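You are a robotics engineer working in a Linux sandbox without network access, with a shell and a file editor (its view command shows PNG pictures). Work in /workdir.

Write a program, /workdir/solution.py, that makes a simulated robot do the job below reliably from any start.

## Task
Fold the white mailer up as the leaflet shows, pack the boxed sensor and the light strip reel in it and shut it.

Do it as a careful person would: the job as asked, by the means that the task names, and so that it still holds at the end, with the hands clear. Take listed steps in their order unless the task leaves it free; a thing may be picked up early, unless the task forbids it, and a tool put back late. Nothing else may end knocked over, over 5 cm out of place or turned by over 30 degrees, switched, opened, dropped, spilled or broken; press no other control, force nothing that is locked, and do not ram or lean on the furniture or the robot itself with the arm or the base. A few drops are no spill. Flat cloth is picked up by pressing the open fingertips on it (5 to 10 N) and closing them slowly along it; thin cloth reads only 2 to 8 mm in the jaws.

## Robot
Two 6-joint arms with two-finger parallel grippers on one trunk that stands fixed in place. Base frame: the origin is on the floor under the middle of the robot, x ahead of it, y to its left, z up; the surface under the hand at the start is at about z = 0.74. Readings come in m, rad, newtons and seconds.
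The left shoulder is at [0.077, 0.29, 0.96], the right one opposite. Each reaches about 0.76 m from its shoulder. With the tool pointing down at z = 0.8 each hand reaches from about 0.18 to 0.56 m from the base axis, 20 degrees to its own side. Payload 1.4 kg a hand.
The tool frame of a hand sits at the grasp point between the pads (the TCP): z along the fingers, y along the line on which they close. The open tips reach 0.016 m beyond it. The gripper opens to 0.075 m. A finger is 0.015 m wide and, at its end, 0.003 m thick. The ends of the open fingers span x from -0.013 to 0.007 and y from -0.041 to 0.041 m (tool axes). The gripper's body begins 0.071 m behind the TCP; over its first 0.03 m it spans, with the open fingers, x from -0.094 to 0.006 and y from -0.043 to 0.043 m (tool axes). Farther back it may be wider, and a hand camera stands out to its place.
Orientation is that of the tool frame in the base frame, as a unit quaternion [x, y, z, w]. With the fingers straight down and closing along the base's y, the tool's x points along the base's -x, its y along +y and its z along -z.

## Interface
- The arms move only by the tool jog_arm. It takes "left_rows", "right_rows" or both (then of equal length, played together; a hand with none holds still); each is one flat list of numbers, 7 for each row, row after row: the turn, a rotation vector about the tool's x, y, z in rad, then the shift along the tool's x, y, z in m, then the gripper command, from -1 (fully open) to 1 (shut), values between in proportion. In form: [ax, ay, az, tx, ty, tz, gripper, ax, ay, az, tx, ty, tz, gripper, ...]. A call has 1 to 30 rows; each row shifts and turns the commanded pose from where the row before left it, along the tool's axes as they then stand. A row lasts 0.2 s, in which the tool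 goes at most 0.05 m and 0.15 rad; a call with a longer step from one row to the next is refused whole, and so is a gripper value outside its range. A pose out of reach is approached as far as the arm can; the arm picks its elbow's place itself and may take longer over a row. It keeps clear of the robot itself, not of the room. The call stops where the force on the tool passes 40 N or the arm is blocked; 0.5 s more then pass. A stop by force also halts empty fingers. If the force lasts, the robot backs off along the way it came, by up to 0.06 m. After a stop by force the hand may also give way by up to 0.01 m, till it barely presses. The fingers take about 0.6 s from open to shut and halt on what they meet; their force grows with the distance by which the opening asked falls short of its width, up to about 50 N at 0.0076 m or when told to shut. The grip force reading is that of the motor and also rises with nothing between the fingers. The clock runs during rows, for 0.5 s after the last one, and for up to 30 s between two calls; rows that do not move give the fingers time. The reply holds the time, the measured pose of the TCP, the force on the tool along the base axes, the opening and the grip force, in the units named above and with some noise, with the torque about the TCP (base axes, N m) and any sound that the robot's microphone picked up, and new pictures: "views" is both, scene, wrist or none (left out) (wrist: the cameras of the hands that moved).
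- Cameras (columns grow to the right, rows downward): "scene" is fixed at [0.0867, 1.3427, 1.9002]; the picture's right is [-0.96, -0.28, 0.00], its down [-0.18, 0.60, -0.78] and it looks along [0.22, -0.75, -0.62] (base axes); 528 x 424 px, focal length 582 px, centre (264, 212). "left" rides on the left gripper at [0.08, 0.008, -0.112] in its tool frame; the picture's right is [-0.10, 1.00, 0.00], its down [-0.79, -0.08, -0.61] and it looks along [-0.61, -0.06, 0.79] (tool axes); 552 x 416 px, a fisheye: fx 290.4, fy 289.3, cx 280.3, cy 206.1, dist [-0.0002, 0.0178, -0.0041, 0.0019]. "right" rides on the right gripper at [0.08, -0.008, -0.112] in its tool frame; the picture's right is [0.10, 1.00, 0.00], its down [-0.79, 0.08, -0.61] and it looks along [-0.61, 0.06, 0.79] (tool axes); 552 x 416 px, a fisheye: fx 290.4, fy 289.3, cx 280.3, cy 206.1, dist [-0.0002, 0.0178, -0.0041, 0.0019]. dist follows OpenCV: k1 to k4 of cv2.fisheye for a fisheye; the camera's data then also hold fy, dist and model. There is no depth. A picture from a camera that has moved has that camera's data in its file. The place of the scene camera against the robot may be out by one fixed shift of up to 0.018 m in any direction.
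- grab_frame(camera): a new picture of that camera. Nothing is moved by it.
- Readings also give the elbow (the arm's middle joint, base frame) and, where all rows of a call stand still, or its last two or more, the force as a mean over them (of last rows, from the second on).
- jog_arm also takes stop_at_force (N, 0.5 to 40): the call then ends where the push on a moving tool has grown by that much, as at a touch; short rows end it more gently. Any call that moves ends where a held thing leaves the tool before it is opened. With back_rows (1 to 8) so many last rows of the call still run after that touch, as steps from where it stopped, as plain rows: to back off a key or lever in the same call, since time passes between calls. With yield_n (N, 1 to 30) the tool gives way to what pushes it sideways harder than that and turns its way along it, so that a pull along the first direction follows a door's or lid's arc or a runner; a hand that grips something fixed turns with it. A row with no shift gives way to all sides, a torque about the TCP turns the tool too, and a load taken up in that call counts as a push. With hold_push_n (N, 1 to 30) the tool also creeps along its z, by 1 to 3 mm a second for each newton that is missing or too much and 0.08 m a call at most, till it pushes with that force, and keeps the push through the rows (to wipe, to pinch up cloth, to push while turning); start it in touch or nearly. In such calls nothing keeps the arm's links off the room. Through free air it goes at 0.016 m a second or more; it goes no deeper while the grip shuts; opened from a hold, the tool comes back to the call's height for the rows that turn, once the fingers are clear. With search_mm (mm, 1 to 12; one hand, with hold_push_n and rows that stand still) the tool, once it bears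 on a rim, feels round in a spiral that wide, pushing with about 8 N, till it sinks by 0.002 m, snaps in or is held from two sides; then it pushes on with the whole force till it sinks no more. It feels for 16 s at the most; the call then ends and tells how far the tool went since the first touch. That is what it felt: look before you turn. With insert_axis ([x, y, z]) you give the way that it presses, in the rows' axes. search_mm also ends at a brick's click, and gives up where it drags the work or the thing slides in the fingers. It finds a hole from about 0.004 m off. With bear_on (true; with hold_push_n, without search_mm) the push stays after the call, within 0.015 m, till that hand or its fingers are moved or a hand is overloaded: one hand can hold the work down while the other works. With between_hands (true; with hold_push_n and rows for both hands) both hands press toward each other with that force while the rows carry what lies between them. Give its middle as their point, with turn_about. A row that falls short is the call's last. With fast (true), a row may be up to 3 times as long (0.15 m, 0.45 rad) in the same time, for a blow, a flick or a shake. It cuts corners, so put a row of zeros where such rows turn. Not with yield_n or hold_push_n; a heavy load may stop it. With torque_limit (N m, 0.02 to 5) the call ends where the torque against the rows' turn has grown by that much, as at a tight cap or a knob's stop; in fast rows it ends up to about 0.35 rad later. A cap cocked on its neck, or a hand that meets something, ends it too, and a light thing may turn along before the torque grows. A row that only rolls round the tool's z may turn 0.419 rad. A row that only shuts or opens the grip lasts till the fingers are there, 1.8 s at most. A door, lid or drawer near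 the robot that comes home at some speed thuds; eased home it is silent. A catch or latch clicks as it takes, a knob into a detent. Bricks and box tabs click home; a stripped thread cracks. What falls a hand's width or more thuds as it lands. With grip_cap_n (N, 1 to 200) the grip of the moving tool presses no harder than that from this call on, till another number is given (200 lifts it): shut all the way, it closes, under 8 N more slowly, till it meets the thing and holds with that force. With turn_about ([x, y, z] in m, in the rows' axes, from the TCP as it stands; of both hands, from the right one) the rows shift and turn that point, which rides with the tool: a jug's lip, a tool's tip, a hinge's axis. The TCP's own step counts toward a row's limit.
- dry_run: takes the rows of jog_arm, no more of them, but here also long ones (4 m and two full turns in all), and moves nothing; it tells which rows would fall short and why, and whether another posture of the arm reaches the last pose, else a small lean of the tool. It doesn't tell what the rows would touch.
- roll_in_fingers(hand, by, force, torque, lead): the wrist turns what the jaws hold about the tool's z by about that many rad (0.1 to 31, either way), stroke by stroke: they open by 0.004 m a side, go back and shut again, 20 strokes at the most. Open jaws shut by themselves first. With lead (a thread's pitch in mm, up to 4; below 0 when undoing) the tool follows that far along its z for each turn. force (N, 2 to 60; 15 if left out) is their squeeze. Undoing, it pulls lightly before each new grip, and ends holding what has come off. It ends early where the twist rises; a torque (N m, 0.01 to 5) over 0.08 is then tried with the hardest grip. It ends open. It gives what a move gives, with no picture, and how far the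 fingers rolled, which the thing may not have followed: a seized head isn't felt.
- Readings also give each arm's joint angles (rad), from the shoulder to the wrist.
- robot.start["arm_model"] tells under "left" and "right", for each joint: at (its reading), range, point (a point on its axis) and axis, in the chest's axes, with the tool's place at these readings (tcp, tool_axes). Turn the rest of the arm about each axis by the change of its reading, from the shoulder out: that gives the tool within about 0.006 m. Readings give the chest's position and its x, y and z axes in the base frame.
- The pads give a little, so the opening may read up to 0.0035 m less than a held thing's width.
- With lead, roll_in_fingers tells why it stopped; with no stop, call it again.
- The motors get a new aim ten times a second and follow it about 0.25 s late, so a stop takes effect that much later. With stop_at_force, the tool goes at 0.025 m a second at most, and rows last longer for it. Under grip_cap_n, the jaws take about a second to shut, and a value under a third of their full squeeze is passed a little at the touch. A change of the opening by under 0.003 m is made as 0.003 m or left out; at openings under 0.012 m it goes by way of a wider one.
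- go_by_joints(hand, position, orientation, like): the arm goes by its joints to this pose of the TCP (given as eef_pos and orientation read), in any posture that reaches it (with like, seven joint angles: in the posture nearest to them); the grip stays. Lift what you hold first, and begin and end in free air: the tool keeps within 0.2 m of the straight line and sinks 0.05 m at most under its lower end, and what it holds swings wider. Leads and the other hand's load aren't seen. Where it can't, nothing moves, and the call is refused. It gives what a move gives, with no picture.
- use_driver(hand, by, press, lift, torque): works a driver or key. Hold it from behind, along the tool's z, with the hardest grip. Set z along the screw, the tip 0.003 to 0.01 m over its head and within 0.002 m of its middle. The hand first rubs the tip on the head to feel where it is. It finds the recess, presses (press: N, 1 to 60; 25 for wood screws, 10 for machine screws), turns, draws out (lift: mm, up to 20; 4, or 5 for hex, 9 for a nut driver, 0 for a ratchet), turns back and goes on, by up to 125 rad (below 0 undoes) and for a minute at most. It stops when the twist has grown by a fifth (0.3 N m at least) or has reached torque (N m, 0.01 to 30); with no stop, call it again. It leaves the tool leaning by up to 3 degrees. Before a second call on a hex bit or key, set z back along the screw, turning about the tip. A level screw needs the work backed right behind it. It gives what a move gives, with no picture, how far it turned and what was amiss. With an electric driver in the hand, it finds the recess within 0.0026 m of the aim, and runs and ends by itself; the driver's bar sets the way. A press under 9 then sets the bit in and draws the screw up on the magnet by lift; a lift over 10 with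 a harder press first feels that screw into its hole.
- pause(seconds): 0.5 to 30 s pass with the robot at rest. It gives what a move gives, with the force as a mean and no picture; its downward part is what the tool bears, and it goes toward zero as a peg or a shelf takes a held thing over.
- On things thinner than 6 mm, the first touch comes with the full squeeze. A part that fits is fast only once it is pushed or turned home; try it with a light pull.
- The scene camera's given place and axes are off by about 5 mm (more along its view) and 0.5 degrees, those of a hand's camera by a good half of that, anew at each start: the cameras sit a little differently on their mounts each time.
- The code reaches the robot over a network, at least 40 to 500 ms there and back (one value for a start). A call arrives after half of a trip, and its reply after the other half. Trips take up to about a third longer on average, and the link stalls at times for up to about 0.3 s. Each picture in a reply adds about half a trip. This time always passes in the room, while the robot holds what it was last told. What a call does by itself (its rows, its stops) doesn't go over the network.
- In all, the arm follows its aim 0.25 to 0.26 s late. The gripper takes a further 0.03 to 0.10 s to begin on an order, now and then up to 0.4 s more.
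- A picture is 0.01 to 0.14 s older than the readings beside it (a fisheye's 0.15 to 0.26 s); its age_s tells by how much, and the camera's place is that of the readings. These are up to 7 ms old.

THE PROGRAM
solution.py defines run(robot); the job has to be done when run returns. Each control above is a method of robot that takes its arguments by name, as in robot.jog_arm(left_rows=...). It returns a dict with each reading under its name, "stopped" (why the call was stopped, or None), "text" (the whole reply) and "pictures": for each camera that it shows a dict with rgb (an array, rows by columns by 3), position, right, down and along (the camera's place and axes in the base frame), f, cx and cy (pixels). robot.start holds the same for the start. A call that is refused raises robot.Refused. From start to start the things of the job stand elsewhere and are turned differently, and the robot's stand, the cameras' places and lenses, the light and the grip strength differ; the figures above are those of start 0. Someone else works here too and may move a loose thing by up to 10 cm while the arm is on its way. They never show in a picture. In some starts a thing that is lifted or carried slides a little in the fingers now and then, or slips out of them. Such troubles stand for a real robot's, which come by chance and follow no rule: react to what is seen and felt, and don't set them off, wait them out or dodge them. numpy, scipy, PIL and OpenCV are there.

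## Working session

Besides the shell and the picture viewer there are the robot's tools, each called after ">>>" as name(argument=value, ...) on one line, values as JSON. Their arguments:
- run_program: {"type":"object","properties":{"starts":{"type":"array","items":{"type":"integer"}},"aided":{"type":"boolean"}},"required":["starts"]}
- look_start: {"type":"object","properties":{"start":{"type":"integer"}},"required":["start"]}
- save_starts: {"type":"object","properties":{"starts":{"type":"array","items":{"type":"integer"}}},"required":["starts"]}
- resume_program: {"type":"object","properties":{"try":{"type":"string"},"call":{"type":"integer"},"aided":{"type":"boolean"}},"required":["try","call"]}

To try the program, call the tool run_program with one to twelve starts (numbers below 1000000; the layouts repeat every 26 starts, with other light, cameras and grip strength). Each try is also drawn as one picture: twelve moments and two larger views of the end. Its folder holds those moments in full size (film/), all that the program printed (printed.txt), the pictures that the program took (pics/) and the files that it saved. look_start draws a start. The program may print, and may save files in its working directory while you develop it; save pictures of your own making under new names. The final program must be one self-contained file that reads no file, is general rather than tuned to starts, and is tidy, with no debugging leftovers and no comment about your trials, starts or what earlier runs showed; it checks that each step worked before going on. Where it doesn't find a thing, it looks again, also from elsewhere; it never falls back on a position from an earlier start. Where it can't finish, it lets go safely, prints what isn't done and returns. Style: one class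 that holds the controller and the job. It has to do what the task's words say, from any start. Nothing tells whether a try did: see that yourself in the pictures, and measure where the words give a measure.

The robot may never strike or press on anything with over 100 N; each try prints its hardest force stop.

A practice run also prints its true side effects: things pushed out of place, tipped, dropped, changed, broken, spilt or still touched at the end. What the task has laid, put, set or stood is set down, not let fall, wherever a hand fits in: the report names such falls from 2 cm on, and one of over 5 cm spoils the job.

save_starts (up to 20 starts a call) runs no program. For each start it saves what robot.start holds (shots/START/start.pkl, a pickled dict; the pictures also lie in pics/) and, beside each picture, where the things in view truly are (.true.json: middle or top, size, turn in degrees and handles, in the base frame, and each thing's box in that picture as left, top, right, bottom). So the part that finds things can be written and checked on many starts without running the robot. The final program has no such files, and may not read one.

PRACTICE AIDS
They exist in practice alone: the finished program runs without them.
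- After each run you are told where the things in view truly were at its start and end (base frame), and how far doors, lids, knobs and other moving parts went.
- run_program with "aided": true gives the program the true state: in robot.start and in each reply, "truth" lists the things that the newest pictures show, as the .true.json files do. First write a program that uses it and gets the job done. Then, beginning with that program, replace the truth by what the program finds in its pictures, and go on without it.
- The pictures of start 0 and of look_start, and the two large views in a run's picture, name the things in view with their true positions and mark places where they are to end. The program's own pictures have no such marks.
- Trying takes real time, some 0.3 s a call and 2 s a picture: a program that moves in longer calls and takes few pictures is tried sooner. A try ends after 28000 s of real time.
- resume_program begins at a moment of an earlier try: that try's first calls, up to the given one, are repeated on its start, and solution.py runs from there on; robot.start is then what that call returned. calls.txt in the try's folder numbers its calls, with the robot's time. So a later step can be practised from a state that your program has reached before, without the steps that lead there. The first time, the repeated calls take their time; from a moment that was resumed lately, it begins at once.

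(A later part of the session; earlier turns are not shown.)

```bash
cd /workdir; cat src/d_fold.py
```

```text
    # ---------------------------------------------------------------- the front and back walls

    def ear_path(self, steps, push):
        """Places, tool axes and forces of the right jaws on the front ear, for angles of the wall, the ear and the jaws along it."""
        path = []
        for angle, ear, slant in steps:
            place = self.on_card(("front ear", -1), (-95, -104, -1.5), {"front": angle, ("front ear", -1): ear})[0]
            path.append((place, about(Y, angle) @ tool(0, slant, ear - 90), push * about(Y, angle) @ Z))
        return zip(*path)

    def start_front(self):
        """Lifts the front wall by its ear, so that its edge stays off the table, and flattens the ear, which would jam."""
        self.shovel(-1, -95, 141.5, 90, np.interp(self.state[0], [385, 405], [2, 10]), 25)
        self.point[-1] = TIP - 1.5 * Y
        self.set_jaws(-1, 0, 30, 4)
        self.note("gap", self.gap(-1), self.where(-1))
        self.follow(-1, *self.ear_path([(8, 43, 6), (18, 41, 15), (30, 37, 28), (44, 28, 45), (56, 14, 58), (62, 3, 62)], 7))
        self.note("peak", self.where(-1), peek=1)
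        self.follow(-1, *self.ear_path([(52, 14, 54), (42, 26, 43)], 1))
        self.assume("front", 28)
        self.assume(("front ear", -1), 19)
        self.set_jaws(-1, 20, rest=1)
        self.back_out(-1, 55, 25)

    def front_path(self, angles, push=None):
        """Places, tool axes and forces with which the shut right fingers swing the front wall.

        Up to half way they push on its free edge, which friction then carries up; farther on they push on its face.
        """
        path = []
        for angle in angles:
            axes = about(Y, -np.interp(angle, [40, 90, 140], [17, 5, -8])) @ tool(90, 28)
            edge, card = self.on_card("front", (-119, -55, -1.5), {"front": angle})
            face = self.on_card("front", (-np.interp(angle, [100, 135], [107, 113]), -55, -5), {"front": angle})[0]
            depth = min(14, (edge[2] - 3) / -axes[2, 2])
            share, force = np.interp(angle, [75, 95], [0, 1]), push or np.interp(angle, [120, 145, 162], [4.5, 10, 20])
            along = np.interp(angle, [20, 45, 70], [5.5, 3.5, 0]) * card[:, 0]
            path.append(((1 - share) * (edge + axes @ [0, 3.5 + depth / 7, depth]) + share * face, axes, force * card[:, 2] + along))
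        return zip(*path)

    def crease_front(self):
        """Folds the front wall nearly onto the floor, from where it springs back to upright.

        Just past upright its ears catch on the side panels, so the finger waits there for the wall to come along.
        """
        start = self.angle("front")
        places, axes, forces = self.front_path([start] + [a for a in (18, 25, 34, 46, 60, 74, 88) if a > start + 3])
        self.point[-1] = lowest_edge(axes[0])
        self.settle(-1, [places[0] + [-8, 0, 50], places[0] - 8 * X], axes[0], 0, tolerance=2)
        self.move(-1, places[0], force=3 * X, stride=3, rest=0)
        self.follow(-1, places, axes, forces, stride=6)
        self.follow(-1, *self.front_path([102, 114, 124]), stride=6, within=9)
        self.follow(-1, *self.front_path([134, 144, 152, 158, 162]), stride=6)
        self.robot.pause(seconds=2)
        self.note("peak", self.where(-1), peek=1)
        self.follow(-1, *self.front_path([150, 128, 104, 80], push=1))
        self.assume("front", 90)
        for s in HAND:
            self.assume(("front ear", s), -36, 12)
        self.move(-1, [self.where(-1) + [-10, 0, 50], (-60, -45, 130)], force=(0, 0, 0))

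    def fold_front(self):
        """The left hand holds the floor down: for the crease far back, so that the floor can tip when an ear catches."""
        holding = tool(0, 8, 30)
        for _ in self.until_bent("front", 80):
            if self.angle("front") > 14:
                self.align(self.bench(62), REAR_GRIPS, slack=4)
            else:
                self.align(self.bench(112), FLAT_GRIPS)
                self.hover({1: self.aside(1)})
                self.start_fold(("front ear", -1))
                self.hover({1: ((20, 55, 85), holding, 0), -1: ((-95, -170, 90), tool(0, 10, -45), 25)})
                self.see(1)
                self.pin(1, 20, 25, holding, 28)
                self.start_front()
                self.let_go(1, 45)
            self.hover({1: ((38, 35, 60), holding, 0), -1: ((-110, -100, 110), tool(65, 22), 0)})
            self.see(-1, {"front": (0, 110), ("front ear", -1): (-55, 45)})
            if self.angle("front") > 14:
                self.look(1)
                self.pin(1, 38, 18, holding, 25)
                self.crease_front()
                self.see(-1, {"front": (0, 110), ("front ear", -1): (-55, 45)})
                self.let_go(1)

    def start_sides(self):
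        """Starts the folds of both inner walls while the back wall is not yet in the way."""
        self.align(self.bench(62), REAR_GRIPS if self.angle(("inner", -1)) < 5 else SIDE_GRIPS)
        for s in -1, 1:
            self.hover({-s: self.aside(-s)})
            self.start_fold(("inner", s))

    def wing_path(self, angles, push=2.2):
        """Places, tool axes and forces with which the left jaws, as a fork round a wing of the lid, swing the back wall."""
        path = []
        for angle in angles:
            wing = np.interp(angle, [0, 10, 20, 40, 60, 80, 100, 130, 150], [45, 35, 25, 20, 15, 5, 0, -10, -16])
            slant = np.interp(angle, [0, 10, 20, 40, 60, 80, 140], [-25, -20, -10, 5, 15, 35, 45])
            place = self.on_card(("wing", 1), (185, 96, -1.5), {"back": angle, "lid": 0, ("wing", 1): wing})[0]
            path.append((place, about(Y, -angle) @ tool(0, -slant, 90 - wing), push * about(Y, -angle) @ Z))
        return zip(*path)

    def start_back(self):
        """Lifts the back wall half way while the right hand holds the floor down, and keeps the wing in the left jaws."""
        self.start_fold(("wing", 1))
        self.hover({1: ((185, 170, 90), tool(0, 25, 45), 0), -1: ((-10, -20, 110), tool(0, 18), 75)})
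        self.see(-1)
        self.press(-1, -10, -10, tool(0, 18), 20)
        self.shovel(1, 185, 136, 82, 25, 25)
        self.follow(1, *self.wing_path([3, 10, 20, 34, 50, 68, 84]))
        self.follow(1, *self.wing_path([66, 48], push=0.5))
        self.assume("back", 46)
        self.let_go(-1)

    def fork_wing(self):
        """Puts the left jaws round the wing of a back wall that is partly up."""
        (place,), (axes,), _ = self.wing_path([self.angle("back")])
        gap = np.interp(self.angle("back"), [15, 40], [40, 66])
        self.hover({1: (place + [0, 110, 30], axes, gap)})
        self.settle(1, [place - 60 * axes[:, 2], place], tolerance=3)
        self.set_jaws(1, 9)

    def fold_back(self):
        """Folds the back wall far over, from where it springs back to nearly upright."""
        for _ in self.until_bent("back", 60):
            self.start_back() if self.angle("back") < 15 else self.fork_wing()
            self.hover({-1: ((0, -150, 75), tool(0, 10, -35), 0)})
            self.look(-1)
            self.pin(-1, 0, -149, tool(0, 10, -35), 28)
            self.follow(1, *self.wing_path([a for a in (48, 68, 88, 106, 122, 134, 143, 149) if a > self.angle("back") + 8]))
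            self.note("peak", peek=-1)
            self.robot.pause(seconds=3)
            self.follow(1, *self.wing_path([130, 105, 80], push=0.7))
            self.assume("back", 76)
            self.assume(("wing", 1), 7)
            self.back_out(1, 65, 30)
            self.let_go(-1)
            self.hover({s: ((-15, s * 200, 140), tool(0, 12, s * 30), 0) for s in HAND})
            self.see(1, {"back": (0, 110), ("wing", 1): (-30, 50)})

    # ---------------------------------------------------------------- the ears

    def back_ear_path(self, s, angles, push=2.5):
        """Places, tool axes and forces with which shut fingers swing a back ear in."""
        path = []
        for angle in angles:
            share = np.clip(angle / 135, 0, 1)
            place, card = self.on_card(("back ear", s), (71, s * 130, -7), {("back ear", s): angle})
            path.append((place, tool(s * 15 * share, 38 * share, s * (43 - 15 * share)), push * card[:, 2]))
        return zip(*path)

    def fold_back_ear(self, s):
        start = self.angle(("back ear", s))
        places, axes, forces = self.back_ear_path(s, [start] + [a for a in (20, 42, 64, 86, 106, 124, 140, 152) if a > start + 8])
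        clear = places[0] - 24 * unit(forces[0])
        self.hover({s: (clear - 70 * axes[0][:, 2] + 30 * Z, axes[0], 0)})
        self.settle(s, [clear - 30 * axes[0][:, 2], clear], tolerance=2, stride=20)
        self.move(s, places[0], stride=12, rest=0)
        self.follow(s, places[1:], axes[1:], forces[1:])
        self.note("peak", peek=s)
        self.follow(s, *self.back_ear_path(s, [125, 98, 70], push=0.5))
        self.assume(("back ear", s), 76)
        self.assume("back", self.angle("back"))
        self.back_out(s, 90)

    def front_ear_path(self, s, angles, wall=None):
        """Places and tool axes of jaws that hold a front ear from above."""
        path = []
        for angle in angles:
            place, card = self.on_card(("front ear", s), (-93, s * 124, 0), {("front ear", s): angle, "front": wall or self.angle("front")})
            path.append((place, card @ np.c_[-s * Y, -s * Z, X]))
        return zip(*path)

    def fold_front_ear(self, s):
        """The rear finger gets behind a front ear and sweeps it into the jaws, which turn it in."""
        start = max(self.angle(("front ear", s)), 22)
        (behind, place), (_, axes) = self.front_ear_path(s, [self.angle(("front ear", s)) - 24, start])
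        behind -= s * 30 * axes[:, 1]
        self.hover({s: (behind - 70 * axes[:, 2], axes, 60)})
        self.settle(s, behind, tolerance=2.5)
        self.move(s, place, jaws=12, stride=8, rest=0)
        self.set_jaws(s, 0, 20, 4)
        self.note("gap", self.gap(s))
        self.touched = True
        if self.gap(s) > 0.4:
            self.move(s, *self.front_ear_path(s, [a for a in range(30, 160, 18) if a > start], 87), swing=0.14, rest=4)
            self.note("peak", peek=-s)
            self.move(s, *self.front_ear_path(s, [135, 115], 87), swing=0.14, rest=0)
            self.move(s, *self.front_ear_path(s, [100, 85], 92), swing=0.14)
            self.assume(("front ear", s), 85)
        self.set_jaws(s, 30)
        self.move(s, self.where(s) + 60 * Z)

    def fold_ears(self, s):
        """Turns in both ears of one side while the other hand holds the blank down."""
        back, front = ("back ear", s), ("front ear", s)
        if self.angle(back) > 62 and self.angle(front) > 70:
            return
        self.align(self.bench(62), SIDE_GRIPS, slack=6 if self.state[0] > self.table_edge + 40 else 1)
        self.hover({hand: ((-15, hand * 200, 140), tool(0, 12, hand * 30), 0) for hand in HAND})
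        self.see(-s)
        self.pin(-s, -15, -s * 149, tool(0, 12, -s * 32), 26)
        self.see(s, {front: (-55, 100)})
        for _ in self.until_bent(back, 62):
            self.fold_back_ear(s)
            self.see(s, {"back": (40, 100), back: (-10, 110)})
        for _ in self.until_bent(front, 70):
            self.fold_front_ear(s)
            self.see(s, {"front": (65, 105), front: (-55, 110)})
        self.let_go(-s)

    # ---------------------------------------------------------------- the side walls

    @staticmethod
    def beside(s):
        """The pose of a hand that waits beside a side wall and looks at it."""
        return (-5, s * 240, 110), tool(0, 15, s * 45), 25

    def hold_by_ear(self, s):
        """Takes a back ear, stands the back wall upright by it, and presses it onto the floor.

        An ear on a wall that leans back is too high for the side wall to be rolled over it.
        """
        def place(wall, ear):
            return self.on_card(("back ear", s), (88, s * 127, 0), {"back": wall, ("back ear", s): ear})[0]

        for _ in range(3):
            self.hover({s: ((-20, s * 90, 140), tool(0, 22), 34)})
            self.see(s)
            wall, tilt = self.angle("back"), 38
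            start, axes = place(wall, self.angle(("back ear", s))), tool(0, np.clip(tilt + wall - 87, 5, tilt))
            self.settle(s, [start - 70 * axes[:, 2], start], axes, tolerance=2.5)
            self.set_jaws(s, 0, 35, 5)
            self.note("gap", self.gap(s))
            if self.gap(s) > 0.4:
                self.move(s, [place(89, 88)] * 2, tool(0, tilt, -s * 3), [-X - 2 * Z, -10 * Z], stride=8)
                self.assume(("back ear", s), 92, 6)
                for _ in range(3):
                    self.assume("back", 88, 5)
                    self.see(-s)
                    self.note("back", self.angle("back"), tilt)
                    if abs(self.angle("back") - 88.5) < 2:
                        break
                    tilt += np.clip(1.5 * (88.5 - self.angle("back")), -4, 4)
                    self.move(s, place(89, 88), tool(0, tilt, -s * 3))
                return
            self.release(s)
        raise Unfinished("the mailer could not be held by its ear")

    def hold_by_wall(self, s, x, z, tilt, goal):
        """Takes a finished side wall from above, slides the tray to a pose, and holds it down there."""
        axes, place = tool(0, tilt), np.array([x, s * 90, z])
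        for _ in range(3):
            self.hover({s: (place + [-15, s * 10, 70], axes, 36)})
            self.see(s)
            self.settle(s, [place + [-8, 0, 45], place], tolerance=2)
            self.set_jaws(s, 0, 45, 5)
            self.note("gap", self.gap(s))
            if 5 < self.gap(s) < 14:
                place = self.where(s)
                if self.off(goal) > 1:
                    self.forget(POSE, goal, [4, 4, 0.04])
                self.move(s, [place] * 2, axes, [0 * Z, -10 * Z], stride=8, swing=0.05)
                return
            self.release(s)
        raise Unfinished("the mailer could not be held by its wall")

    def release(self, s):
        """Lets go of the ear or wall that a hand holds."""
        self.move(s, self.where(s), force=(0, 0, 0), rest=0)
        self.set_jaws(s, 32)
        self.move(s, self.where(s) + [-20, 0, 70], rest=0)

    def side_path(self, s, angles, push=2.3):
        """Places, tool axes and forces with which the jaws, as a fork round the inner wall, swing the outer wall."""
        path = []
        for angle in angles:
            inner, tilt = np.interp(angle, [0, 40], [45, 10]), np.interp(angle, [14, 74], [15, ROLL_TILT + 3])
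            place = self.on_card(("inner", s), (-5, s * 178, -1.5), {("outer", s): angle, ("top", s): 0, ("inner", s): inner})[0]
            path.append((place, tool(0, tilt, s * (90 - angle - inner)), push * about(X, s * angle) @ Z))
        return zip(*path)

    def start_side(self, s):
        """Lifts the outer wall to upright, from where it springs back half way."""
        self.shovel(s, -5, 221, 164, 15, 45)
        self.follow(s, *self.side_path(s, [5, 14, 26, 42, 58, 74, 88]))
        self.note("peak", peek=-s)
        self.follow(s, *self.side_path(s, [66, 44], push=0.4))
        self.assume(("outer", s), 42)
        self.assume(("inner", s), 19)
        self.back_out(s, 75, 25)

    def roll_path(self, s, steps):
        """Places of the inner fingertip on the inner wall, tool axes, forces and openings.

        A step holds the outer, top and inner angle, the distance from the inner crease, the tool's lean, the force, and
        the opening. With no opening given, the other finger holds the outer wall upright and the force is downward.
        """
        path = []
        for outer, top, inner, along, lean, force, *gap in steps:
            angles = {("outer", s): outer, ("top", s): top, ("inner", s): inner}
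            place, card = self.on_card(("inner", s), (ROLL_X, s * (163 + along), -1.5), angles)
            opening = gap[0] if gap else (96 - s * place[1]) / np.cos(np.radians(lean))
            path.append((place, tool(0, ROLL_TILT, s * lean), force * (card[:, 2] if gap else -Z), opening))
        return zip(*path)

    def approach(self, s, place, axes, gap):
        """Brings a hand from beside a side wall, along its fingers, to a place."""
        self.move(s, [(ROLL_X, s * 250, self.where(s)[2]), place - 50 * axes[:, 2], place], axes, jaws=gap)

    def raise_side(self, s):
        """Pushes the outer wall upright and bends its top over. The top gives only while the finger pushes close to it."""
        raising = [(self.angle(("outer", s)) - 14, 0, 20, 16, 68, 0, 0), (56, 2, 22, 15, 66, 2, 0), (72, 2, 22, 15, 60, 2.2, 20),
                   (89, 4, 23, 15, 52, 2.5, 45)]
        bending = [(90, top, inner, 14, 45, force, 45) for top, inner, force in
                   ((10, 28, 6), (20, 31, 10), (38, 33, 12), (62, 35, 13), (90, 35, 13))]
        places, axes, forces, gaps = self.roll_path(s, raising + bending)
        self.point[s] = TIP
        self.approach(s, places[0], axes[0], 0)
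        self.follow(s, places[1:], axes[1:], forces[1:], gaps[1:], finger=-s)
        self.note("bent", places[-1] - self.where(s), side=s)
        self.follow(s, *self.roll_path(s, [(90, 72, 25, 18, 38, 2), (90, 68, 24, 34, 26, 1.5), (90, 68, 24, 50, 18, 1.5)]), finger=-s)

    def prop_side(self, s):
        """Pushes a side that has sprung open upright again, with the other finger over its fold."""
        angles = np.linspace(self.angle(("outer", s)) - 14, 90, 5)
        places = [self.on_card(("outer", s), (ROLL_X, s * 139, -1.5), {("outer", s): angle})[0] for angle in angles]
        axes = [tool(0, ROLL_TILT, s * lean) for lean in np.linspace(55, 38, 5)]
        self.point[s] = TIP + s * 33 * Y
        self.approach(s, places[0], axes[0], 66)
        self.follow(s, places[1:], axes[1:], (0, -s * 3.5, 0))
        self.follow(s, *self.roll_path(s, [(90, 55, 55, 46, 30, 1), (90, 60, 60, 48, 20, 1.5)]), finger=-s)

    def roll_side(self, s):
        """Folds the inner wall down with a finger far out on it, since the tabs get over the floor only when pushed from close by."""
        sprung = self.angle(("top", s)) + self.angle(("inner", s)) > 70
        self.prop_side(s) if sprung else self.raise_side(s)
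        steps = [(86, 29, 50, 15, 2), (97, 39, 49, 11, 2.5), (97, 56, 48, 5, 2), (97, 66, 47, -3, 1)]
        self.follow(s, *self.roll_path(s, [(90, *step) for step in steps[int(sprung):]]), finger=-s)

    def squeeze_side(self, s):
        """Squeezes the inner wall against the outer one, rocking it until its tabs are over their slots."""
        self.point[s] = TIP
        place = np.array([ROLL_X, s * 89, self.where(s)[2]])
        self.set_jaws(s, 0, 35, 5)
        self.note("squeezed", self.gap(s), self.where(s), side=s)
        for lean in -6, 8, -6, 8, -6:
            if self.gap(s) < 12:
                break
            self.move(s, place, tool(0, ROLL_TILT, s * lean), (0, 0, 0), swing=0.05, rest=2)
            self.note("rocked", self.gap(s), self.where(s), side=s)

    def seat_tabs(self, s):
        """Leans the jaws inward, so that the inner pad draws the tabs down into their slots, and lets go.

        The mailer has to be free to slide along as the wrist gives way.
        """
        self.release(-s)
        self.hover({-s: self.beside(-s)})
        self.set_jaws(s, 0, 14, 1)
        start = self.where(s)
        for lean in 9, 13, 17, 21, 24:
            self.move(s, start, tool(0, ROLL_TILT, -s * lean), -7 * Z, swing=0.05, rest=2)
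            self.note("leant", lean, self.gap(s), self.where(s), np.degrees(self.true_arm(s)[1][1, 2]), self.clicks, side=s)
            if self.clicks:
                break
        self.move(s, start, tool(0, ROLL_TILT, -s * 4), (0, 0, 0), swing=0.08)
        self.state[:2] += (self.frame()[1] @ (self.where(s) - start))[:2]
        self.set_jaws(s, 38)
        self.note("open", self.gap(s), self.where(s), side=s)
        self.move(s, self.where(s) + np.outer([8, 90], Z), tool(0, ROLL_TILT), rest=2)

    def side_closed(self, s):
        """Looks whether a side that was rolled stands closed or has sprung open."""
        for ear in "front ear", "back ear":
            self.assume((ear, s), 88, 3)
        panels = [ANGLE[name, s] for name in ("outer", "top", "inner")]
        shapes = np.radians([(90, 82, 98), (52, 58, 48), (51, 42, 63), (44, 8, 24)])
        self.forget(panels, shapes[0 if self.clicks else 1], 0.07)
        self.doubt(POSE, [6, 6, 0.05])
        if not self.refit_from(self.take_view(s), panels, shapes, 0.07):
            self.see(s)
            self.refit_from(self.take_view(s), panels, shapes, 0.07)
        self.see(s)
        return self.angle(("outer", s)) > 80

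    def click_side(self, s):
        """Presses the tabs fully home from the top of the wall."""
        axes, place = tool(0, ROLL_TILT), np.array([ROLL_X, s * 87.5, 62])
        self.point[s] = lowest_edge(axes)
        self.settle(s, place + 13 * Z, axes, 3)
        self.move(s, place - 3 * Z, stride=3)
        self.move(s, [place] * 3, force=np.outer([-6, -13, -20], Z), rest=2)
        self.note("pressed", self.where(s), self.felt(s), side=s)
        self.let_go(s, 45)

    def lock(self, s):
        """Notes that a side is locked, so that its panels and the walls at its ears move no more."""
        self.locked.add(s)
        for panel in "front", "back", *((name, s) for name in SIDE_PANELS if name != "wing"):
            self.assume(panel, 89.7, 0.3)
            self.loose.discard(ANGLE[panel])

    def fold_side(self, s):
        """Rolls one side over its ears until its tabs click home, while the other hand holds the mailer."""
        outer, inner = ("outer", s), ("inner", s)
        if not self.locked:
            self.align(self.bench(62), SIDE_GRIPS)
        for _ in self.until(lambda: s in self.locked, f"the tabs of the {HAND[s]} side do not click home"):
            self.clicks = 0
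            self.hover({s: self.beside(s)})
            self.hold_by_wall(-s, -12, 35, 32, self.bench(62)) if -s in self.locked else self.hold_by_ear(-s)
            self.side_closed(s) if self.angle(outer) > 25 else self.see(s)
            for _ in self.until_bent(outer, 25):
                self.start_fold(inner)
                self.hover({s: self.beside(s)})
                self.start_side(s)
                self.see(s, {outer: (0, 95)})
            self.roll_side(s)
            self.squeeze_side(s)
            self.seat_tabs(s)
            if self.side_closed(s):
                self.click_side(s)
            if self.clicks and self.side_closed(s):
                self.lock(s)
```

```bash
cd /workdir; cat src/b_core.py
```

```text
class Unfinished(Exception):
    """A step of the job could not be done."""


class Bumped(Unfinished):
    """A move was stopped by what a hand met."""


class MailerJob:
    def __init__(self, robot):
        self.robot = robot
        self.reading = robot.start
        self.state = np.zeros(STATE_SIZE)
        self.state[:2] = 420, 0
        self.cov = np.diag(np.r_[300, 300, 3, np.full(len(PANELS) - 1, 0.003), ARM_SPREAD, ARM_SPREAD] ** 2)
        self.last_posture = {s: np.zeros(6) for s in HAND}
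        self.white = {s: None for s in HAND}
        self.table_edge, self.table_end = TRUNK_FRONT, 1000.0
        self.items, self.packed, self.locked, self.clicks = {}, set(), set(), 0
        self.loose = {ANGLE[panel] for panel in PANELS[1:]}
        self.command = {s: self.read_pose(s) for s in HAND}
        self.aim = dict(self.command)
        self.lag = {s: LAG.copy() for s in HAND}
        self.rising = {s: np.zeros(6, int) for s in HAND}
        self.load = {s: np.zeros(3) for s in HAND}
        self.point = {s: TIP for s in HAND}
        self.jaws = {s: 75.0 for s in HAND}
        self.strayed = set()
        self.touched = False

    # ---------------------------------------------------------------- where things are

    def read_pose(self, s):
        return (np.array(self.reading[HAND[s] + "_eef_pos"]) * 1000,
                Rotation.from_quat(self.reading[HAND[s] + "_orientation"]).as_matrix())

    def read_joints(self, s):
        return inverse(s, *self.read_pose(s))[0]

    def gap(self, s):
        return self.reading[HAND[s] + "_finger_gap"] * 1000

    def nearness(self, s, q):
        """How much of what was learnt at the last posture still holds at this one."""
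        return np.exp(-np.linalg.norm(q - self.last_posture[s]) / 0.6)

    def error_basis(self, s, q):
        """Change of the true joint angles with the first entries of the arm's state."""
        tcp, axes, points, joints = forward(s, q)
        levers = np.cross(joints, tcp + axes @ [-30, 0, -110] - points)[:, 2]
        motion = np.r_[np.cross(joints, [400, 0, TABLE] - points).T / 300, joints.T]
        stand = np.linalg.solve(motion.T @ motion + 1e-3 * np.eye(6), motion.T) / [300, 300, 300, 1, 1, 1]
        return np.c_[np.eye(6), self.nearness(s, q) * np.eye(6), np.diag(levers), stand]

    def joint_error(self, s, q, rising, state):
        """True less read joint angles."""
        return self.error_basis(s, q) @ state[ARM[s] + JOINTS] - BACKLASH * (2 * rising - 1)

    def arrive(self, s, q):
        """Carries the share of the joint errors that depends on the posture over to a new one."""
        keep, local = 0.9 * self.nearness(s, q), ARM[s] + WOBBLE
        self.state[local] *= keep
        self.cov[local, :] *= keep
        self.cov[:, local] *= keep
        self.doubt(local, ARM_SPREAD[WOBBLE] * np.sqrt(1 - keep ** 2))
        self.last_posture[s] = q

    def learn(self, rows, misses, noise):
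        """Kalman update with measurements that depend on the state by these rows."""
        gain = self.cov @ rows.T @ np.linalg.inv(rows @ self.cov @ rows.T + noise ** 2 * np.eye(len(rows)))
        self.state += gain @ misses
        self.cov = self.cov - gain @ rows @ self.cov

    def true_arm(self, s):
        q = self.read_joints(s)
        return forward(s, q + self.joint_error(s, q, self.rising[s], self.state))

    def frame(self):
        """Origin and axes of the mailer frame."""
        return np.array([self.state[0], self.state[1], TABLE]), turn(self.state[2] * Z)

    def where(self, s):
        """The hand's working point in the mailer frame."""
        tcp, axes = self.true_arm(s)[:2]
        origin, heading = self.frame()
        return (tcp + axes @ self.point[s] - origin) @ heading

    def angle(self, panel):
        return np.degrees(self.state[ANGLE[panel]])

    def doubt(self, indices, spread):
        """Makes parts of the state less certain."""
        self.cov[indices, indices] += np.square(spread)

    def forget(self, indices, values, spread):
        """Starts parts of the state afresh."""
        self.state[indices] = values
        self.cov[indices, :] = self.cov[:, indices] = 0
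        self.doubt(indices, spread)

    # ---------------------------------------------------------------- seeing

    def take_view(self, s):
        """A picture of a hand's camera, split into white, green and brown, with the arm's posture."""
        picture = self.robot.grab_frame(camera=HAND[s])["pictures"][HAND[s]]
        return self.make_view(s, picture)

    def make_view(self, s, picture):
        rgb = picture["rgb"].astype(np.float32)
        tcp, axes = self.read_pose(s)
        left, _, right = np.linalg.svd(np.c_[picture["right"], picture["down"], picture["along"]])
        q = self.read_joints(s)
        view = dict(s=s, picture=picture, q=q, rising=self.rising[s].copy(), gap=self.gap(s),
                    eye=(np.array(picture["position"]) * 1000 - tcp) @ axes, axes=axes.T @ left @ right)
        lens, eye, camera = self.camera(view, self.state)[:3]
        hidden = np.zeros(rgb.shape[:2], np.uint8)
        for hand in HAND:
            tcp, axes = self.true_arm(hand)[:2]
            for part in hand_parts(self.gap(hand))[:5 if hand == s else None]:
                corners = part @ axes.T + tcp
                if ((corners - eye) @ camera[:, 2]).max() > 20:
                    outline = project(lens, eye, camera, (corners[:, None] + corners).reshape(-1, 3) / 2)
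                    cv2.fillConvexPoly(hidden, cv2.convexHull(np.round(outline).astype(np.int32)), 1)
        hidden = cv2.dilate(hidden, np.ones((15, 15), np.uint8))
        hidden[:3] = hidden[-3:] = hidden[:, :3] = hidden[:, -3:] = 1
        smooth = cv2.GaussianBlur(rgb, (0, 0), 1.5)
        table = (smooth[..., 1] > 1.25 * smooth[..., 0]) & (smooth[..., 1] > 0.98 * smooth[..., 2]) & (hidden == 0)
        if self.white[s] is None:
            bright = smooth.min(2) > 0.75 * np.percentile(smooth.min(2), 99)
            self.white[s] = unit(np.median(smooth[bright], axis=0))
        green = np.median(smooth[table], axis=0) if table.sum() > 500 else 160 * self.white[s] * [0.68, 1.04, 0.9]
        level = green[1] / self.white[s][1]
        colours = np.array([self.white[s] * 2 * level, green, self.white[s] * level * [1.5, 1.15, 0.75]])
        mix = cv2.GaussianBlur((rgb @ np.linalg.inv(colours)).astype(np.float32), (0, 0), 0.8)
        view.update(rgb=smooth / (self.white[s] * 2 * level), hidden=hidden.astype(np.float32),
                    white=mix[..., 0].copy(), green=mix[..., 1].copy(), brown=mix[..., 2].copy())
        return view

    def camera(self, view, state):
        """Lens, place and axes of a view's camera, the tool's axes and place, and the arm's joint axes."""
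        s, picture = view["s"], view["picture"]
        tcp, axes, points, joints = forward(s, view["q"] + self.joint_error(s, view["q"], view["rising"], state))
        mount, optics = state[ARM[s] + MOUNT], state[ARM[s] + LENS]
        lens = dict(dist=picture["dist"], focus=np.array([picture["f"], picture["fy"]]) * (1 + optics[0]),
                    centre=[picture["cx"], picture["cy"]] + optics[1:])
        return lens, tcp + axes @ (view["eye"] + mount[:3]), axes @ turn(mount[3:]) @ view["axes"], axes, tcp, points, joints

    def expected_edges(self, view, state):
        """The mailer's outline against the table and its visible brown cut edges, as the state has them."""
        lens, eye, camera = self.camera(view, state)[:3]
        rots, shifts = place_panels(state)
        own = rots[EDGE_PANEL]
        points = np.einsum("nij,nj->ni", own, EDGE_POINT) + shifts[EDGE_PANEL]
        outward, face = np.einsum("nij,nj->ni", own, EDGE_NORMAL), own[:, :, 2]
        along, sight = np.cross(face, outward), unit(points - eye)
        across = unit(np.cross(along, sight))
        across *= np.where((across * outward).sum(1) < 0, -1, 1)[:, None]
        border = points + across * CARD / 2 * np.where(EDGE_CUT, abs((across * face).sum(1)), 1)[:, None]
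        seen = nearest_card(rots, shifts, eye, points) > 1 - 4 / np.linalg.norm(points - eye, axis=1)
        seen &= abs((along * sight).sum(1)) < 0.93
        free = np.isinf(nearest_card(rots, shifts, eye, np.vstack([border + 2 * across, border + 5 * across])))
        outline = seen & free.reshape(2, -1).all(0) & (sight[:, 2] < -0.15)
        outline &= (eye[0] - self.table_edge) * sight[:, 2] < (eye[2] - TABLE) * sight[:, 0]
        rim = seen & EDGE_CUT & ((outward * sight).sum(1) < -0.3)
        rim &= nearest_card(rots, shifts, eye, points + 4 * outward) > 1 - 4 / np.linalg.norm(points - eye, axis=1)
        index = np.r_[np.flatnonzero(outline), np.flatnonzero(rim)]
        points = np.vstack([border[outline], points[rim]])
        pixels, ahead, aside = project(lens, eye, camera, points + np.array([0 * points, along[index], across[index]]))
        tangent = unit(ahead - pixels)
        normal = tangent[:, ::-1] * [1, -1]
        scale = ((aside - pixels) * normal).sum(1)
        keep = pick(view["hidden"], pixels[None])[0] < 0.5 if len(index) else np.zeros(0, bool)
        edges = dict(point=points, pixel=pixels, tangent=tangent, normal=normal * np.sign(scale)[:, None], scale=abs(scale),
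                     across=across[index], panel=EDGE_PANEL[index], rim=np.arange(len(index)) >= outline.sum())
        return {key: value[keep] for key, value in edges.items()}

    @staticmethod
    def edge_response(view, edges, reach):
        """How much the picture looks like each edge, at half pixel steps across it."""
        steps = np.arange(-2 * reach - 10, 2 * reach + 11) / 2
        pixels = edges["pixel"][:, None] + steps[:, None] * edges["normal"][:, None]
        along = [pixels + k * edges["tangent"][:, None] for k in (-2, 0, 2)]
        green, brown, white = (sum(pick(view[key], p) for p in along) / 3 for key in ("green", "brown", "white"))
        card = white + 0.7 * brown

        def at(profile, *shifts):
            return sum(profile[:, 10 + k:profile.shape[1] - 10 + k] for k in shifts) / len(shifts)

        table = at(green, 7, 10) / np.maximum(at(green, 7, 10) + at(card, 7, 10), 0.15)
        shaded = (at(card, -3, -5) - at(card, 3, 5)) / (np.maximum(at(card, -4), at(card, -9)) + 0.1).clip(0.25)
        step = np.maximum(at(green, 3, 5) - at(green, -3, -5), 0.6 * shaded * np.clip(4 * table - 2, 0, 1))
        ridge = at(brown, -2, 0, 2) - np.maximum(at(brown, -10), at(brown, 10))
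        response = np.where(edges["rim"][:, None], 1.5 * ridge, step)
        return steps[10:-10], response * (pick(view["hidden"], pixels)[:, 10:-10] < 0.5)

    def edge_jacobian(self, view, state, points, normals, push, panels=None):
        """Change with the state of where points show, along pixel normals; push is its gradient with respect to each point."""
        lens, eye, camera, axes, _, joint_points, joints = self.camera(view, state)
        rows, arm = np.zeros((len(points), STATE_SIZE)), ARM[view["s"]]
        moment = np.cross(points, push)

        def swing(pivots, directions):
            return moment @ directions.T + push @ np.cross(pivots, directions).T

        rows[:, arm + MOUNT] = -np.c_[push @ axes, swing(np.tile(eye, (3, 1)), axes.T)]
        rows[:, arm + LENS] = np.c_[((project(lens, eye, camera, points) - lens["centre"]) * normals).sum(1), normals]
        if panels is not None:
            rots, shifts = place_panels(state)
            creases = np.einsum("kij,kj->ki", rots, CREASE)
            creases[0] = Z
            rows[:, :2] = push[:, :2]
            rows[:, 2:2 + len(PANELS)] = swing(np.einsum("kij,kj->ki", rots, PIVOT) + shifts, creases) * MOVED_BY[panels]
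            rows[:, arm + JOINTS] = -swing(joint_points, joints) @ self.error_basis(view["s"], view["q"])
        return rows

    def fit(self, view, start, reaches=(14, 9, 6, 4, 3)):
        """Fits the state to a view. Gives the state, its covariance, and the edges with whether each was found."""
        state, cov = start.copy(), self.cov
        scale = np.sqrt(np.diag(self.cov))
        prior = np.linalg.inv(self.cov / np.outer(scale, scale))
        for reach in reaches:
            edges = self.expected_edges(view, state)
            edges["found"] = np.zeros(len(edges["rim"]), bool)
            if len(edges["rim"]) < 10:
                break
            steps, response = self.edge_response(view, edges, reach)
            best = np.clip((response * (1 - 0.4 * (steps / reach) ** 2)).argmax(1), 1, len(steps) - 2)
            before, peak, after = (response[np.arange(len(best)), best + k] for k in (-1, 0, 1))
            offset = steps[best] + np.clip(0.25 * (before - after) / np.minimum(before - 2 * peak + after, -1e-6), -0.5, 0.5)
            valid = (peak > 0.25) & (abs(offset) < reach - 0.4)
            rows = scale * self.edge_jacobian(view, state, edges["point"], edges["normal"],
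                                              edges["across"] * edges["scale"][:, None], edges["panel"])
            noise = np.hypot(1.0, 0.8 * edges["scale"]) * max(1, reach / 4)
            miss = offset
            for tolerance in (reach / 2, reach / 3, reach / 4):
                weight = valid / (1 + (miss / max(tolerance, 0.8)) ** 2) / noise ** 2
                information = prior + rows.T @ (rows * weight[:, None])
                change = np.linalg.solve(information, rows.T @ (weight * offset) + prior @ ((self.state - state) / scale))
                miss = offset - rows @ change
            state += change * scale
            cov = np.linalg.inv(information) * np.outer(scale, scale)
            edges["found"] = valid & (abs(miss) < np.maximum(1.3, 0.9 * edges["scale"]))
        return state, cov, edges

    def match(self, view, state):
        """Evidence for a state: the edges that show, less some for those that don't. Edges that coincide count once."""
        edges = self.expected_edges(view, state)
        if not len(edges["rim"]):
            return 0.0
        crowd = np.exp(-cdist(edges["pixel"], edges["pixel"], "sqeuclidean") / 12).sum(1)
        return float(((np.clip(self.edge_response(view, edges, 3)[1].max(1) / 0.5, 0, 1) - 0.4) / crowd).sum())

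    def likely_shifts(self, view, reach=40):
        """The changes of the mailer's pose by which most edges fall on something like them, best first."""
        edges = self.expected_edges(view, self.state)
        if len(edges["rim"]) < 10:
            return []
        rows = self.edge_jacobian(view, self.state, edges["point"], edges["normal"], edges["across"] * edges["scale"][:, None], edges["panel"])
        response = cv2.dilate(np.clip(self.edge_response(view, edges, reach)[1] / 0.5, 0, 1).astype(np.float32), np.ones((1, 9)))
        shifts = np.mgrid[-30:31:3, -30:31:3, -0.18:0.19:0.03].reshape(3, -1).T
        offsets = np.clip(np.round(2 * (shifts @ rows[:, POSE].T + reach)), 0, 4 * reach).astype(int)
        score = response[np.arange(len(rows)), offsets].mean(1) - 0.0015 * np.linalg.norm(shifts * [1, 1, 150], axis=1)
        best = shifts[score.argmax()]
        return [best, shifts[np.where(np.linalg.norm((shifts - best) * [1, 1, 150], axis=1) > 12, score, -1).argmax()]]

    def calibrate_camera(self, views):
        """Finds the open fingertips in some views of one hand, which ties its camera to the tool."""
        view = views[0]
        for side in (1, -1):
            lens, eye, camera, axes, tcp = self.camera(view, self.state)[:5]
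            tip = tcp + axes @ [7, side * (view["gap"] / 2 + 1.5), 15]
            pixel = project(lens, eye, camera, tip)
            grid = pixel + np.stack(np.meshgrid(*[np.arange(-22, 22, 0.25)] * 2), -1)
            patches = []
            for each in views:
                white, green = pick(each["white"], grid), pick(each["green"], grid)
                dark = np.percentile(white[green < 0.25], 10) if (green < 0.25).any() else 0.3
                light = max(np.percentile(white, 97), 0.8)
                patches.append(green * light / (light - dark) + (white - dark) / (light - dark))
            labels = cv2.connectedComponents((np.median(patches, axis=0) < 0.5).astype(np.uint8))[1]
            rooted = labels[-1][labels[-1] > 0]
            if not len(rooted):
                return False
            finger = grid[labels == np.bincount(rooted).argmax()]
            end = finger[finger[:, 1] < finger[:, 1].min() + 3]
            if np.ptp(end[:, 0]) > 12 or end[:, 1].min() < pixel[1] - 21:
                return False
            push = (project(lens, eye, camera, tip + np.eye(3)) - pixel).T
            self.learn(self.edge_jacobian(view, self.state, np.array([tip, tip]), np.eye(2), push), end.mean(0) - pixel, 0.5)
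        return True

    def table_map(self, view, image, height=0.0, pitch=4.0):
        """An image of a view laid onto the table, rows along x from 0 and columns along y from -700; 0 where unseen."""
        xs, ys = np.meshgrid(np.arange(0, 1000, pitch), np.arange(-700, 700, pitch), indexing="ij")
        pixels = project(*self.camera(view, self.state)[:3], np.stack([xs, ys, 0 * xs + TABLE + height], -1))
        return pick(image.astype(np.float32), pixels) * (pick(view["hidden"], pixels) < 0.5)

    def silhouette(self, eye, pose):
        """The part of the table that the mailer hides from an eye, in cells of 4 mm round the middle of its floor."""
        state, hidden = self.state.copy(), np.zeros((171, 171), np.float32)
        state[POSE] = pose
        for rot, shift, outline in zip(*place_panels(state), OUTLINE):
            rays = outline @ rot[:, :2].T + shift - eye
            corners = eye[:2] - pose[:2] + rays[:, :2] * (TABLE - eye[2]) / np.minimum(rays[:, 2:], -40)
            cv2.fillPoly(hidden, [np.int32(np.round((corners[:, ::-1] / 4 + 85) * 16))], 1, shift=4)
        return hidden

    def search_mailer(self, view, swing):
        """Poses, turned by up to swing degrees, at which the mailer as it is folded covers the picture's white best, best first."""
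        card = (view["white"] > 0.45) & (abs(view["green"]) < 0.35)
        evidence, eye = self.table_map(view, card * 1.0 - (view["green"] > 0.45)), self.camera(view, self.state)[1]
        found = []
        for heading in self.state[2] + np.radians(np.arange(-swing, swing, 4)):
            pose = np.r_[self.state[:2], heading]
            for _ in range(2):
                inside = self.silhouette(eye, pose)
                shape = inside - 1.5 * (cv2.dilate(inside, np.ones((11, 11), np.uint8)) - inside)
                score = cv2.filter2D(evidence, -1, shape, borderType=cv2.BORDER_CONSTANT)
                pose = np.r_[4.0 * np.array(np.unravel_index(score.argmax(), score.shape)) - [0, 700], wrapped(heading)]
            found.append((score.max(), *pose))
        peaks = [f for i, f in enumerate(found) if f[0] >= max(found[i - 1][0], found[(i + 1) % len(found)][0])]
        return [np.array(f[1:]) for f in sorted(peaks, reverse=True)[:3]]

    # ---------------------------------------------------------------- moving

    def plan(self, s, places, axes=None, force=None, jaws=None, stride=35.0, swing=0.11):
        """Rows that take the hand's working point through places of the mailer frame.

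        axes, force (that the hand exerts) and jaws are given once or for each place, and change evenly on the way.
        The joints' lag and their give under the force are added to the command.
        """
        places = np.reshape(places, (-1, 3)).astype(float)
        origin, heading = self.frame()
        tcp0, axes0 = self.aim[s]
        count = len(places)
        all_axes = np.broadcast_to(axes0 if axes is None else heading @ axes, (count, 3, 3))
        forces = np.broadcast_to(self.load[s] if force is None else np.asarray(force, float) @ heading.T, (count, 3))
        gaps = np.broadcast_to(self.jaws[s] if jaws is None else jaws, (count,))
        if self.load[s].any() or forces.any():
            self.touched = True
            last = inverse(s, tcp0, axes0)[0]
        else:
            last = inverse(s, *self.true_arm(s)[:2])[0]
        rows, place0 = [], tcp0 + axes0 @ self.point[s]
        for place1, axes1, force1, gap1 in zip(origin + places @ heading.T, all_axes, forces, gaps):
            twist = rotvec(axes0.T @ axes1)
            steps = int(max(1, np.ceil(np.linalg.norm(place1 - place0) / stride), np.ceil(np.linalg.norm(twist) / swing)))
            for part in np.arange(1, steps + 1) / steps:
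                place, tool_axes = place0 + part * (place1 - place0), axes0 @ turn(part * twist)
                self.aim[s] = place - tool_axes @ self.point[s], tool_axes
                q = inverse(s, *self.aim[s])[0]
                moved = abs(q - last) > 0.001
                self.rising[s], last = np.where(moved, q > last, self.rising[s]), np.where(moved, q, last)
                points, joints = forward(s, q)[2:]
                give = np.cross(joints, place - points) @ (self.load[s] + part * (force1 - self.load[s])) / STIFFNESS
                command = q - self.joint_error(s, q, self.rising[s], self.state) + self.lag[s][self.rising[s], range(6)] + give
                rows.append(self.order(s, command, self.jaws[s] + part * (gap1 - self.jaws[s])))
            place0, axes0, self.load[s], self.jaws[s] = place1, axes1, force1.copy(), float(gap1)
        return rows

    def order(self, s, q, gap):
        q = np.clip(q, LIMITS[:, 0] + 0.005, LIMITS[:, 1] - 0.005)
        q[2] = max(q[2], FOREARM_BEND + 0.1)
        return (*forward(s, q)[:2], gap)

    def play(self, orders, rest=1, **options):
        """Takes one or both hands through their commanded poses, then rests.

        A stop puts the commands of both hands back to where they are. If it was only card that left the jaws, they go on.
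        """
        count = max(len(own) for own in orders.values()) + rest
        last = {s: orders[s][-1] if orders.get(s) else (*self.command[s], self.jaws[s]) for s in HAND}
        hands, steps = list(orders), [{s: (orders.get(s, [])[k:] or [last[s]])[0] for s in HAND} for k in range(count)]
        stops = 0
        while steps:
            rows, done = {s: [] for s in hands}, []
            while steps and len(done) < 25:
                moves = {s: (steps[0][s][0] - self.command[s][0], rotvec(self.command[s][1].T @ steps[0][s][1])) for s in hands}
                parts = int(max(max(np.linalg.norm(shift) / 49, np.linalg.norm(twist) / 0.148) for shift, twist in moves.values())) + 1
                for s, (shift, twist) in moves.items():
                    rows[s] += [*twist / parts, *shift @ self.command[s][1] / parts / 1000, 1 - steps[0][s][2] / 37.5]
                    self.command[s] = self.command[s][0] + shift / parts, self.command[s][1] @ turn(twist / parts)
                done.append(steps.pop(0) if parts == 1 else None)
            self.reading = self.robot.jog_arm(**{HAND[s] + "_rows": [float(v) for v in rows[s]] for s in hands}, **options)
            self.clicks += "".join(re.findall(r"heard:.*", self.reading["text"])).count("click")
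            self.strayed |= {s for s in hands if HAND[s] + " hand out of reach" in self.reading["text"]}
            if self.reading["stopped"]:
                self.strayed = set()
                self.command, stops = {s: self.read_pose(s) for s in HAND}, stops + 1
                if "left the tool" not in self.reading["stopped"] or stops > 3:
                    self.aim, self.load = {s: self.true_arm(s)[:2] for s in HAND}, {s: np.zeros(3) for s in HAND}
                    raise Bumped("a hand was stopped on its way")
                row = int(re.search(r"row (\d+)", self.reading["stopped"] + " row 1").group(1))
                hands, steps = list(HAND), [step for step in done[row - 1:] if step] + steps or [last]

    def resync(self, s):
        """After rows that fell short, makes the robot's commanded pose known again. The hand must be in free air."""
        if s in self.strayed:
            tcp, axes = self.read_pose(s)
            self.reading = self.robot.go_by_joints(hand=HAND[s], position=(tcp / 1000).tolist(),
                                                   orientation=Rotation.from_matrix(axes).as_quat().tolist())
            self.command[s], self.strayed = (tcp, axes), self.strayed - {s}

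    def move(self, s, places, axes=None, force=None, jaws=None, stride=35.0, swing=0.11, rest=1):
        self.play({s: self.plan(s, places, axes, force, jaws, stride, swing)}, rest)

    def hover(self, poses):
        """Takes hands by their joints through free air to poses: place, tool axes and opening."""
        origin, heading = self.frame()
        orders = {}
        for s, (place, axes, gap) in poses.items():
            self.resync(s)
            self.point[s] = TIP
            start, end = inverse(s, *self.aim[s])[0], inverse(s, origin + heading @ (place - axes @ TIP), heading @ axes)[0]
            way = [forward(s, q)[:2] for q in np.linspace(start, end, int(abs(end - start).max() / 0.1) + 2)[1:]]
            orders[s] = self.plan(s, [(tcp + own @ TIP - origin) @ heading for tcp, own in way], [heading.T @ own for _, own in way],
                                  (0, 0, 0), np.linspace(self.jaws[s], gap, len(way) + 1)[1:], stride=45, swing=0.145)
        self.play(orders, rest=2)

    def settle(self, s, place, axes=None, jaws=None, tolerance=1.2, stride=35.0):
        """Moves through free air, then learns the joints' lag from what is missing until the hand is there."""
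        for _ in range(4):
            self.resync(s)
            before = self.read_joints(s)
            self.move(s, place, axes, (0, 0, 0), jaws, stride, rest=2)
            place, axes = np.reshape(place, (-1, 3))[-1], None
            q = self.read_joints(s)
            lag = inverse(s, *self.command[s])[0] - q
            missing = inverse(s, *self.aim[s])[0] - q - self.joint_error(s, q, self.rising[s], self.state)
            for j, up in enumerate(self.rising[s]):
                sign = 2 * up - 1
                if (q[j] - before[j]) * sign > 0.0015:
                    self.lag[s][up, j] += 0.7 * np.clip(lag[j] - self.lag[s][up, j], -0.015, 0.015)
                elif missing[j] * sign > 0.002:
                    self.lag[s][up, j] += 0.002 * sign
            self.lag[s] = np.clip(self.lag[s], LAG - 0.022, LAG + 0.022)
            if np.linalg.norm(self.where(s) - place) < tolerance:
                break

    def set_jaws(self, s, gap, cap=200, rest=3):
        self.jaws[s] = float(gap)
        self.play({s: []}, rest, grip_cap_n=cap)

    def compliance(self, s):
        """How far (mm/N) the working point gives way, in the mailer frame."""
        tcp, axes, points, joints = self.true_arm(s)
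        levers = np.cross(joints, tcp + axes @ self.point[s] - points) @ self.frame()[1]
        return levers.T @ (levers / STIFFNESS[:, None])

    def make_up(self, s, place, extra):
        """The extra force with which the next move makes up for what the working point is short of a place."""
        extra = extra + 0.7 * np.linalg.solve(self.compliance(s) + 0.3 * np.eye(3), place - self.where(s))
        return extra * min(1, 9 / max(np.linalg.norm(extra), 1e-6))

    def follow(self, s, places, axes, forces, jaws=None, finger=0, stride=12.0, within=np.inf):
        """Takes the working point, or one fingertip, through places against a load. Tries up to thrice to get within reach of each."""
        count, extra = len(places), np.zeros(3)
        for place, own, force, gap in zip(places, np.broadcast_to(axes, (count, 3, 3)), np.broadcast_to(forces, (count, 3)),
                                          np.broadcast_to(self.jaws[s] if jaws is None else jaws, count)):
            if finger:
                self.point[s] = TIP + finger * gap / 2 * Y
            for _ in range(3):
                self.move(s, place, own, force + extra, gap, stride, rest=0)
                self.note("follow", place, place - self.where(s), force + extra, trace=s)
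                extra = self.make_up(s, place, extra)
                if np.linalg.norm((place - self.where(s))[:2]) < within:
                    break

    def on_card(self, panel, point, angles={}):
        """Place in the mailer frame of a point given on the flat blank, and the panel's axes (z: its inner face)."""
        state = self.state.copy()
        state[POSE] = 0
        for name, degrees in angles.items():
            state[ANGLE[name]] = np.radians(degrees)
        rot, shift = (each[PANELS.index(panel)] for each in place_panels(state))
        return rot @ point + shift - TABLE * Z, rot
```

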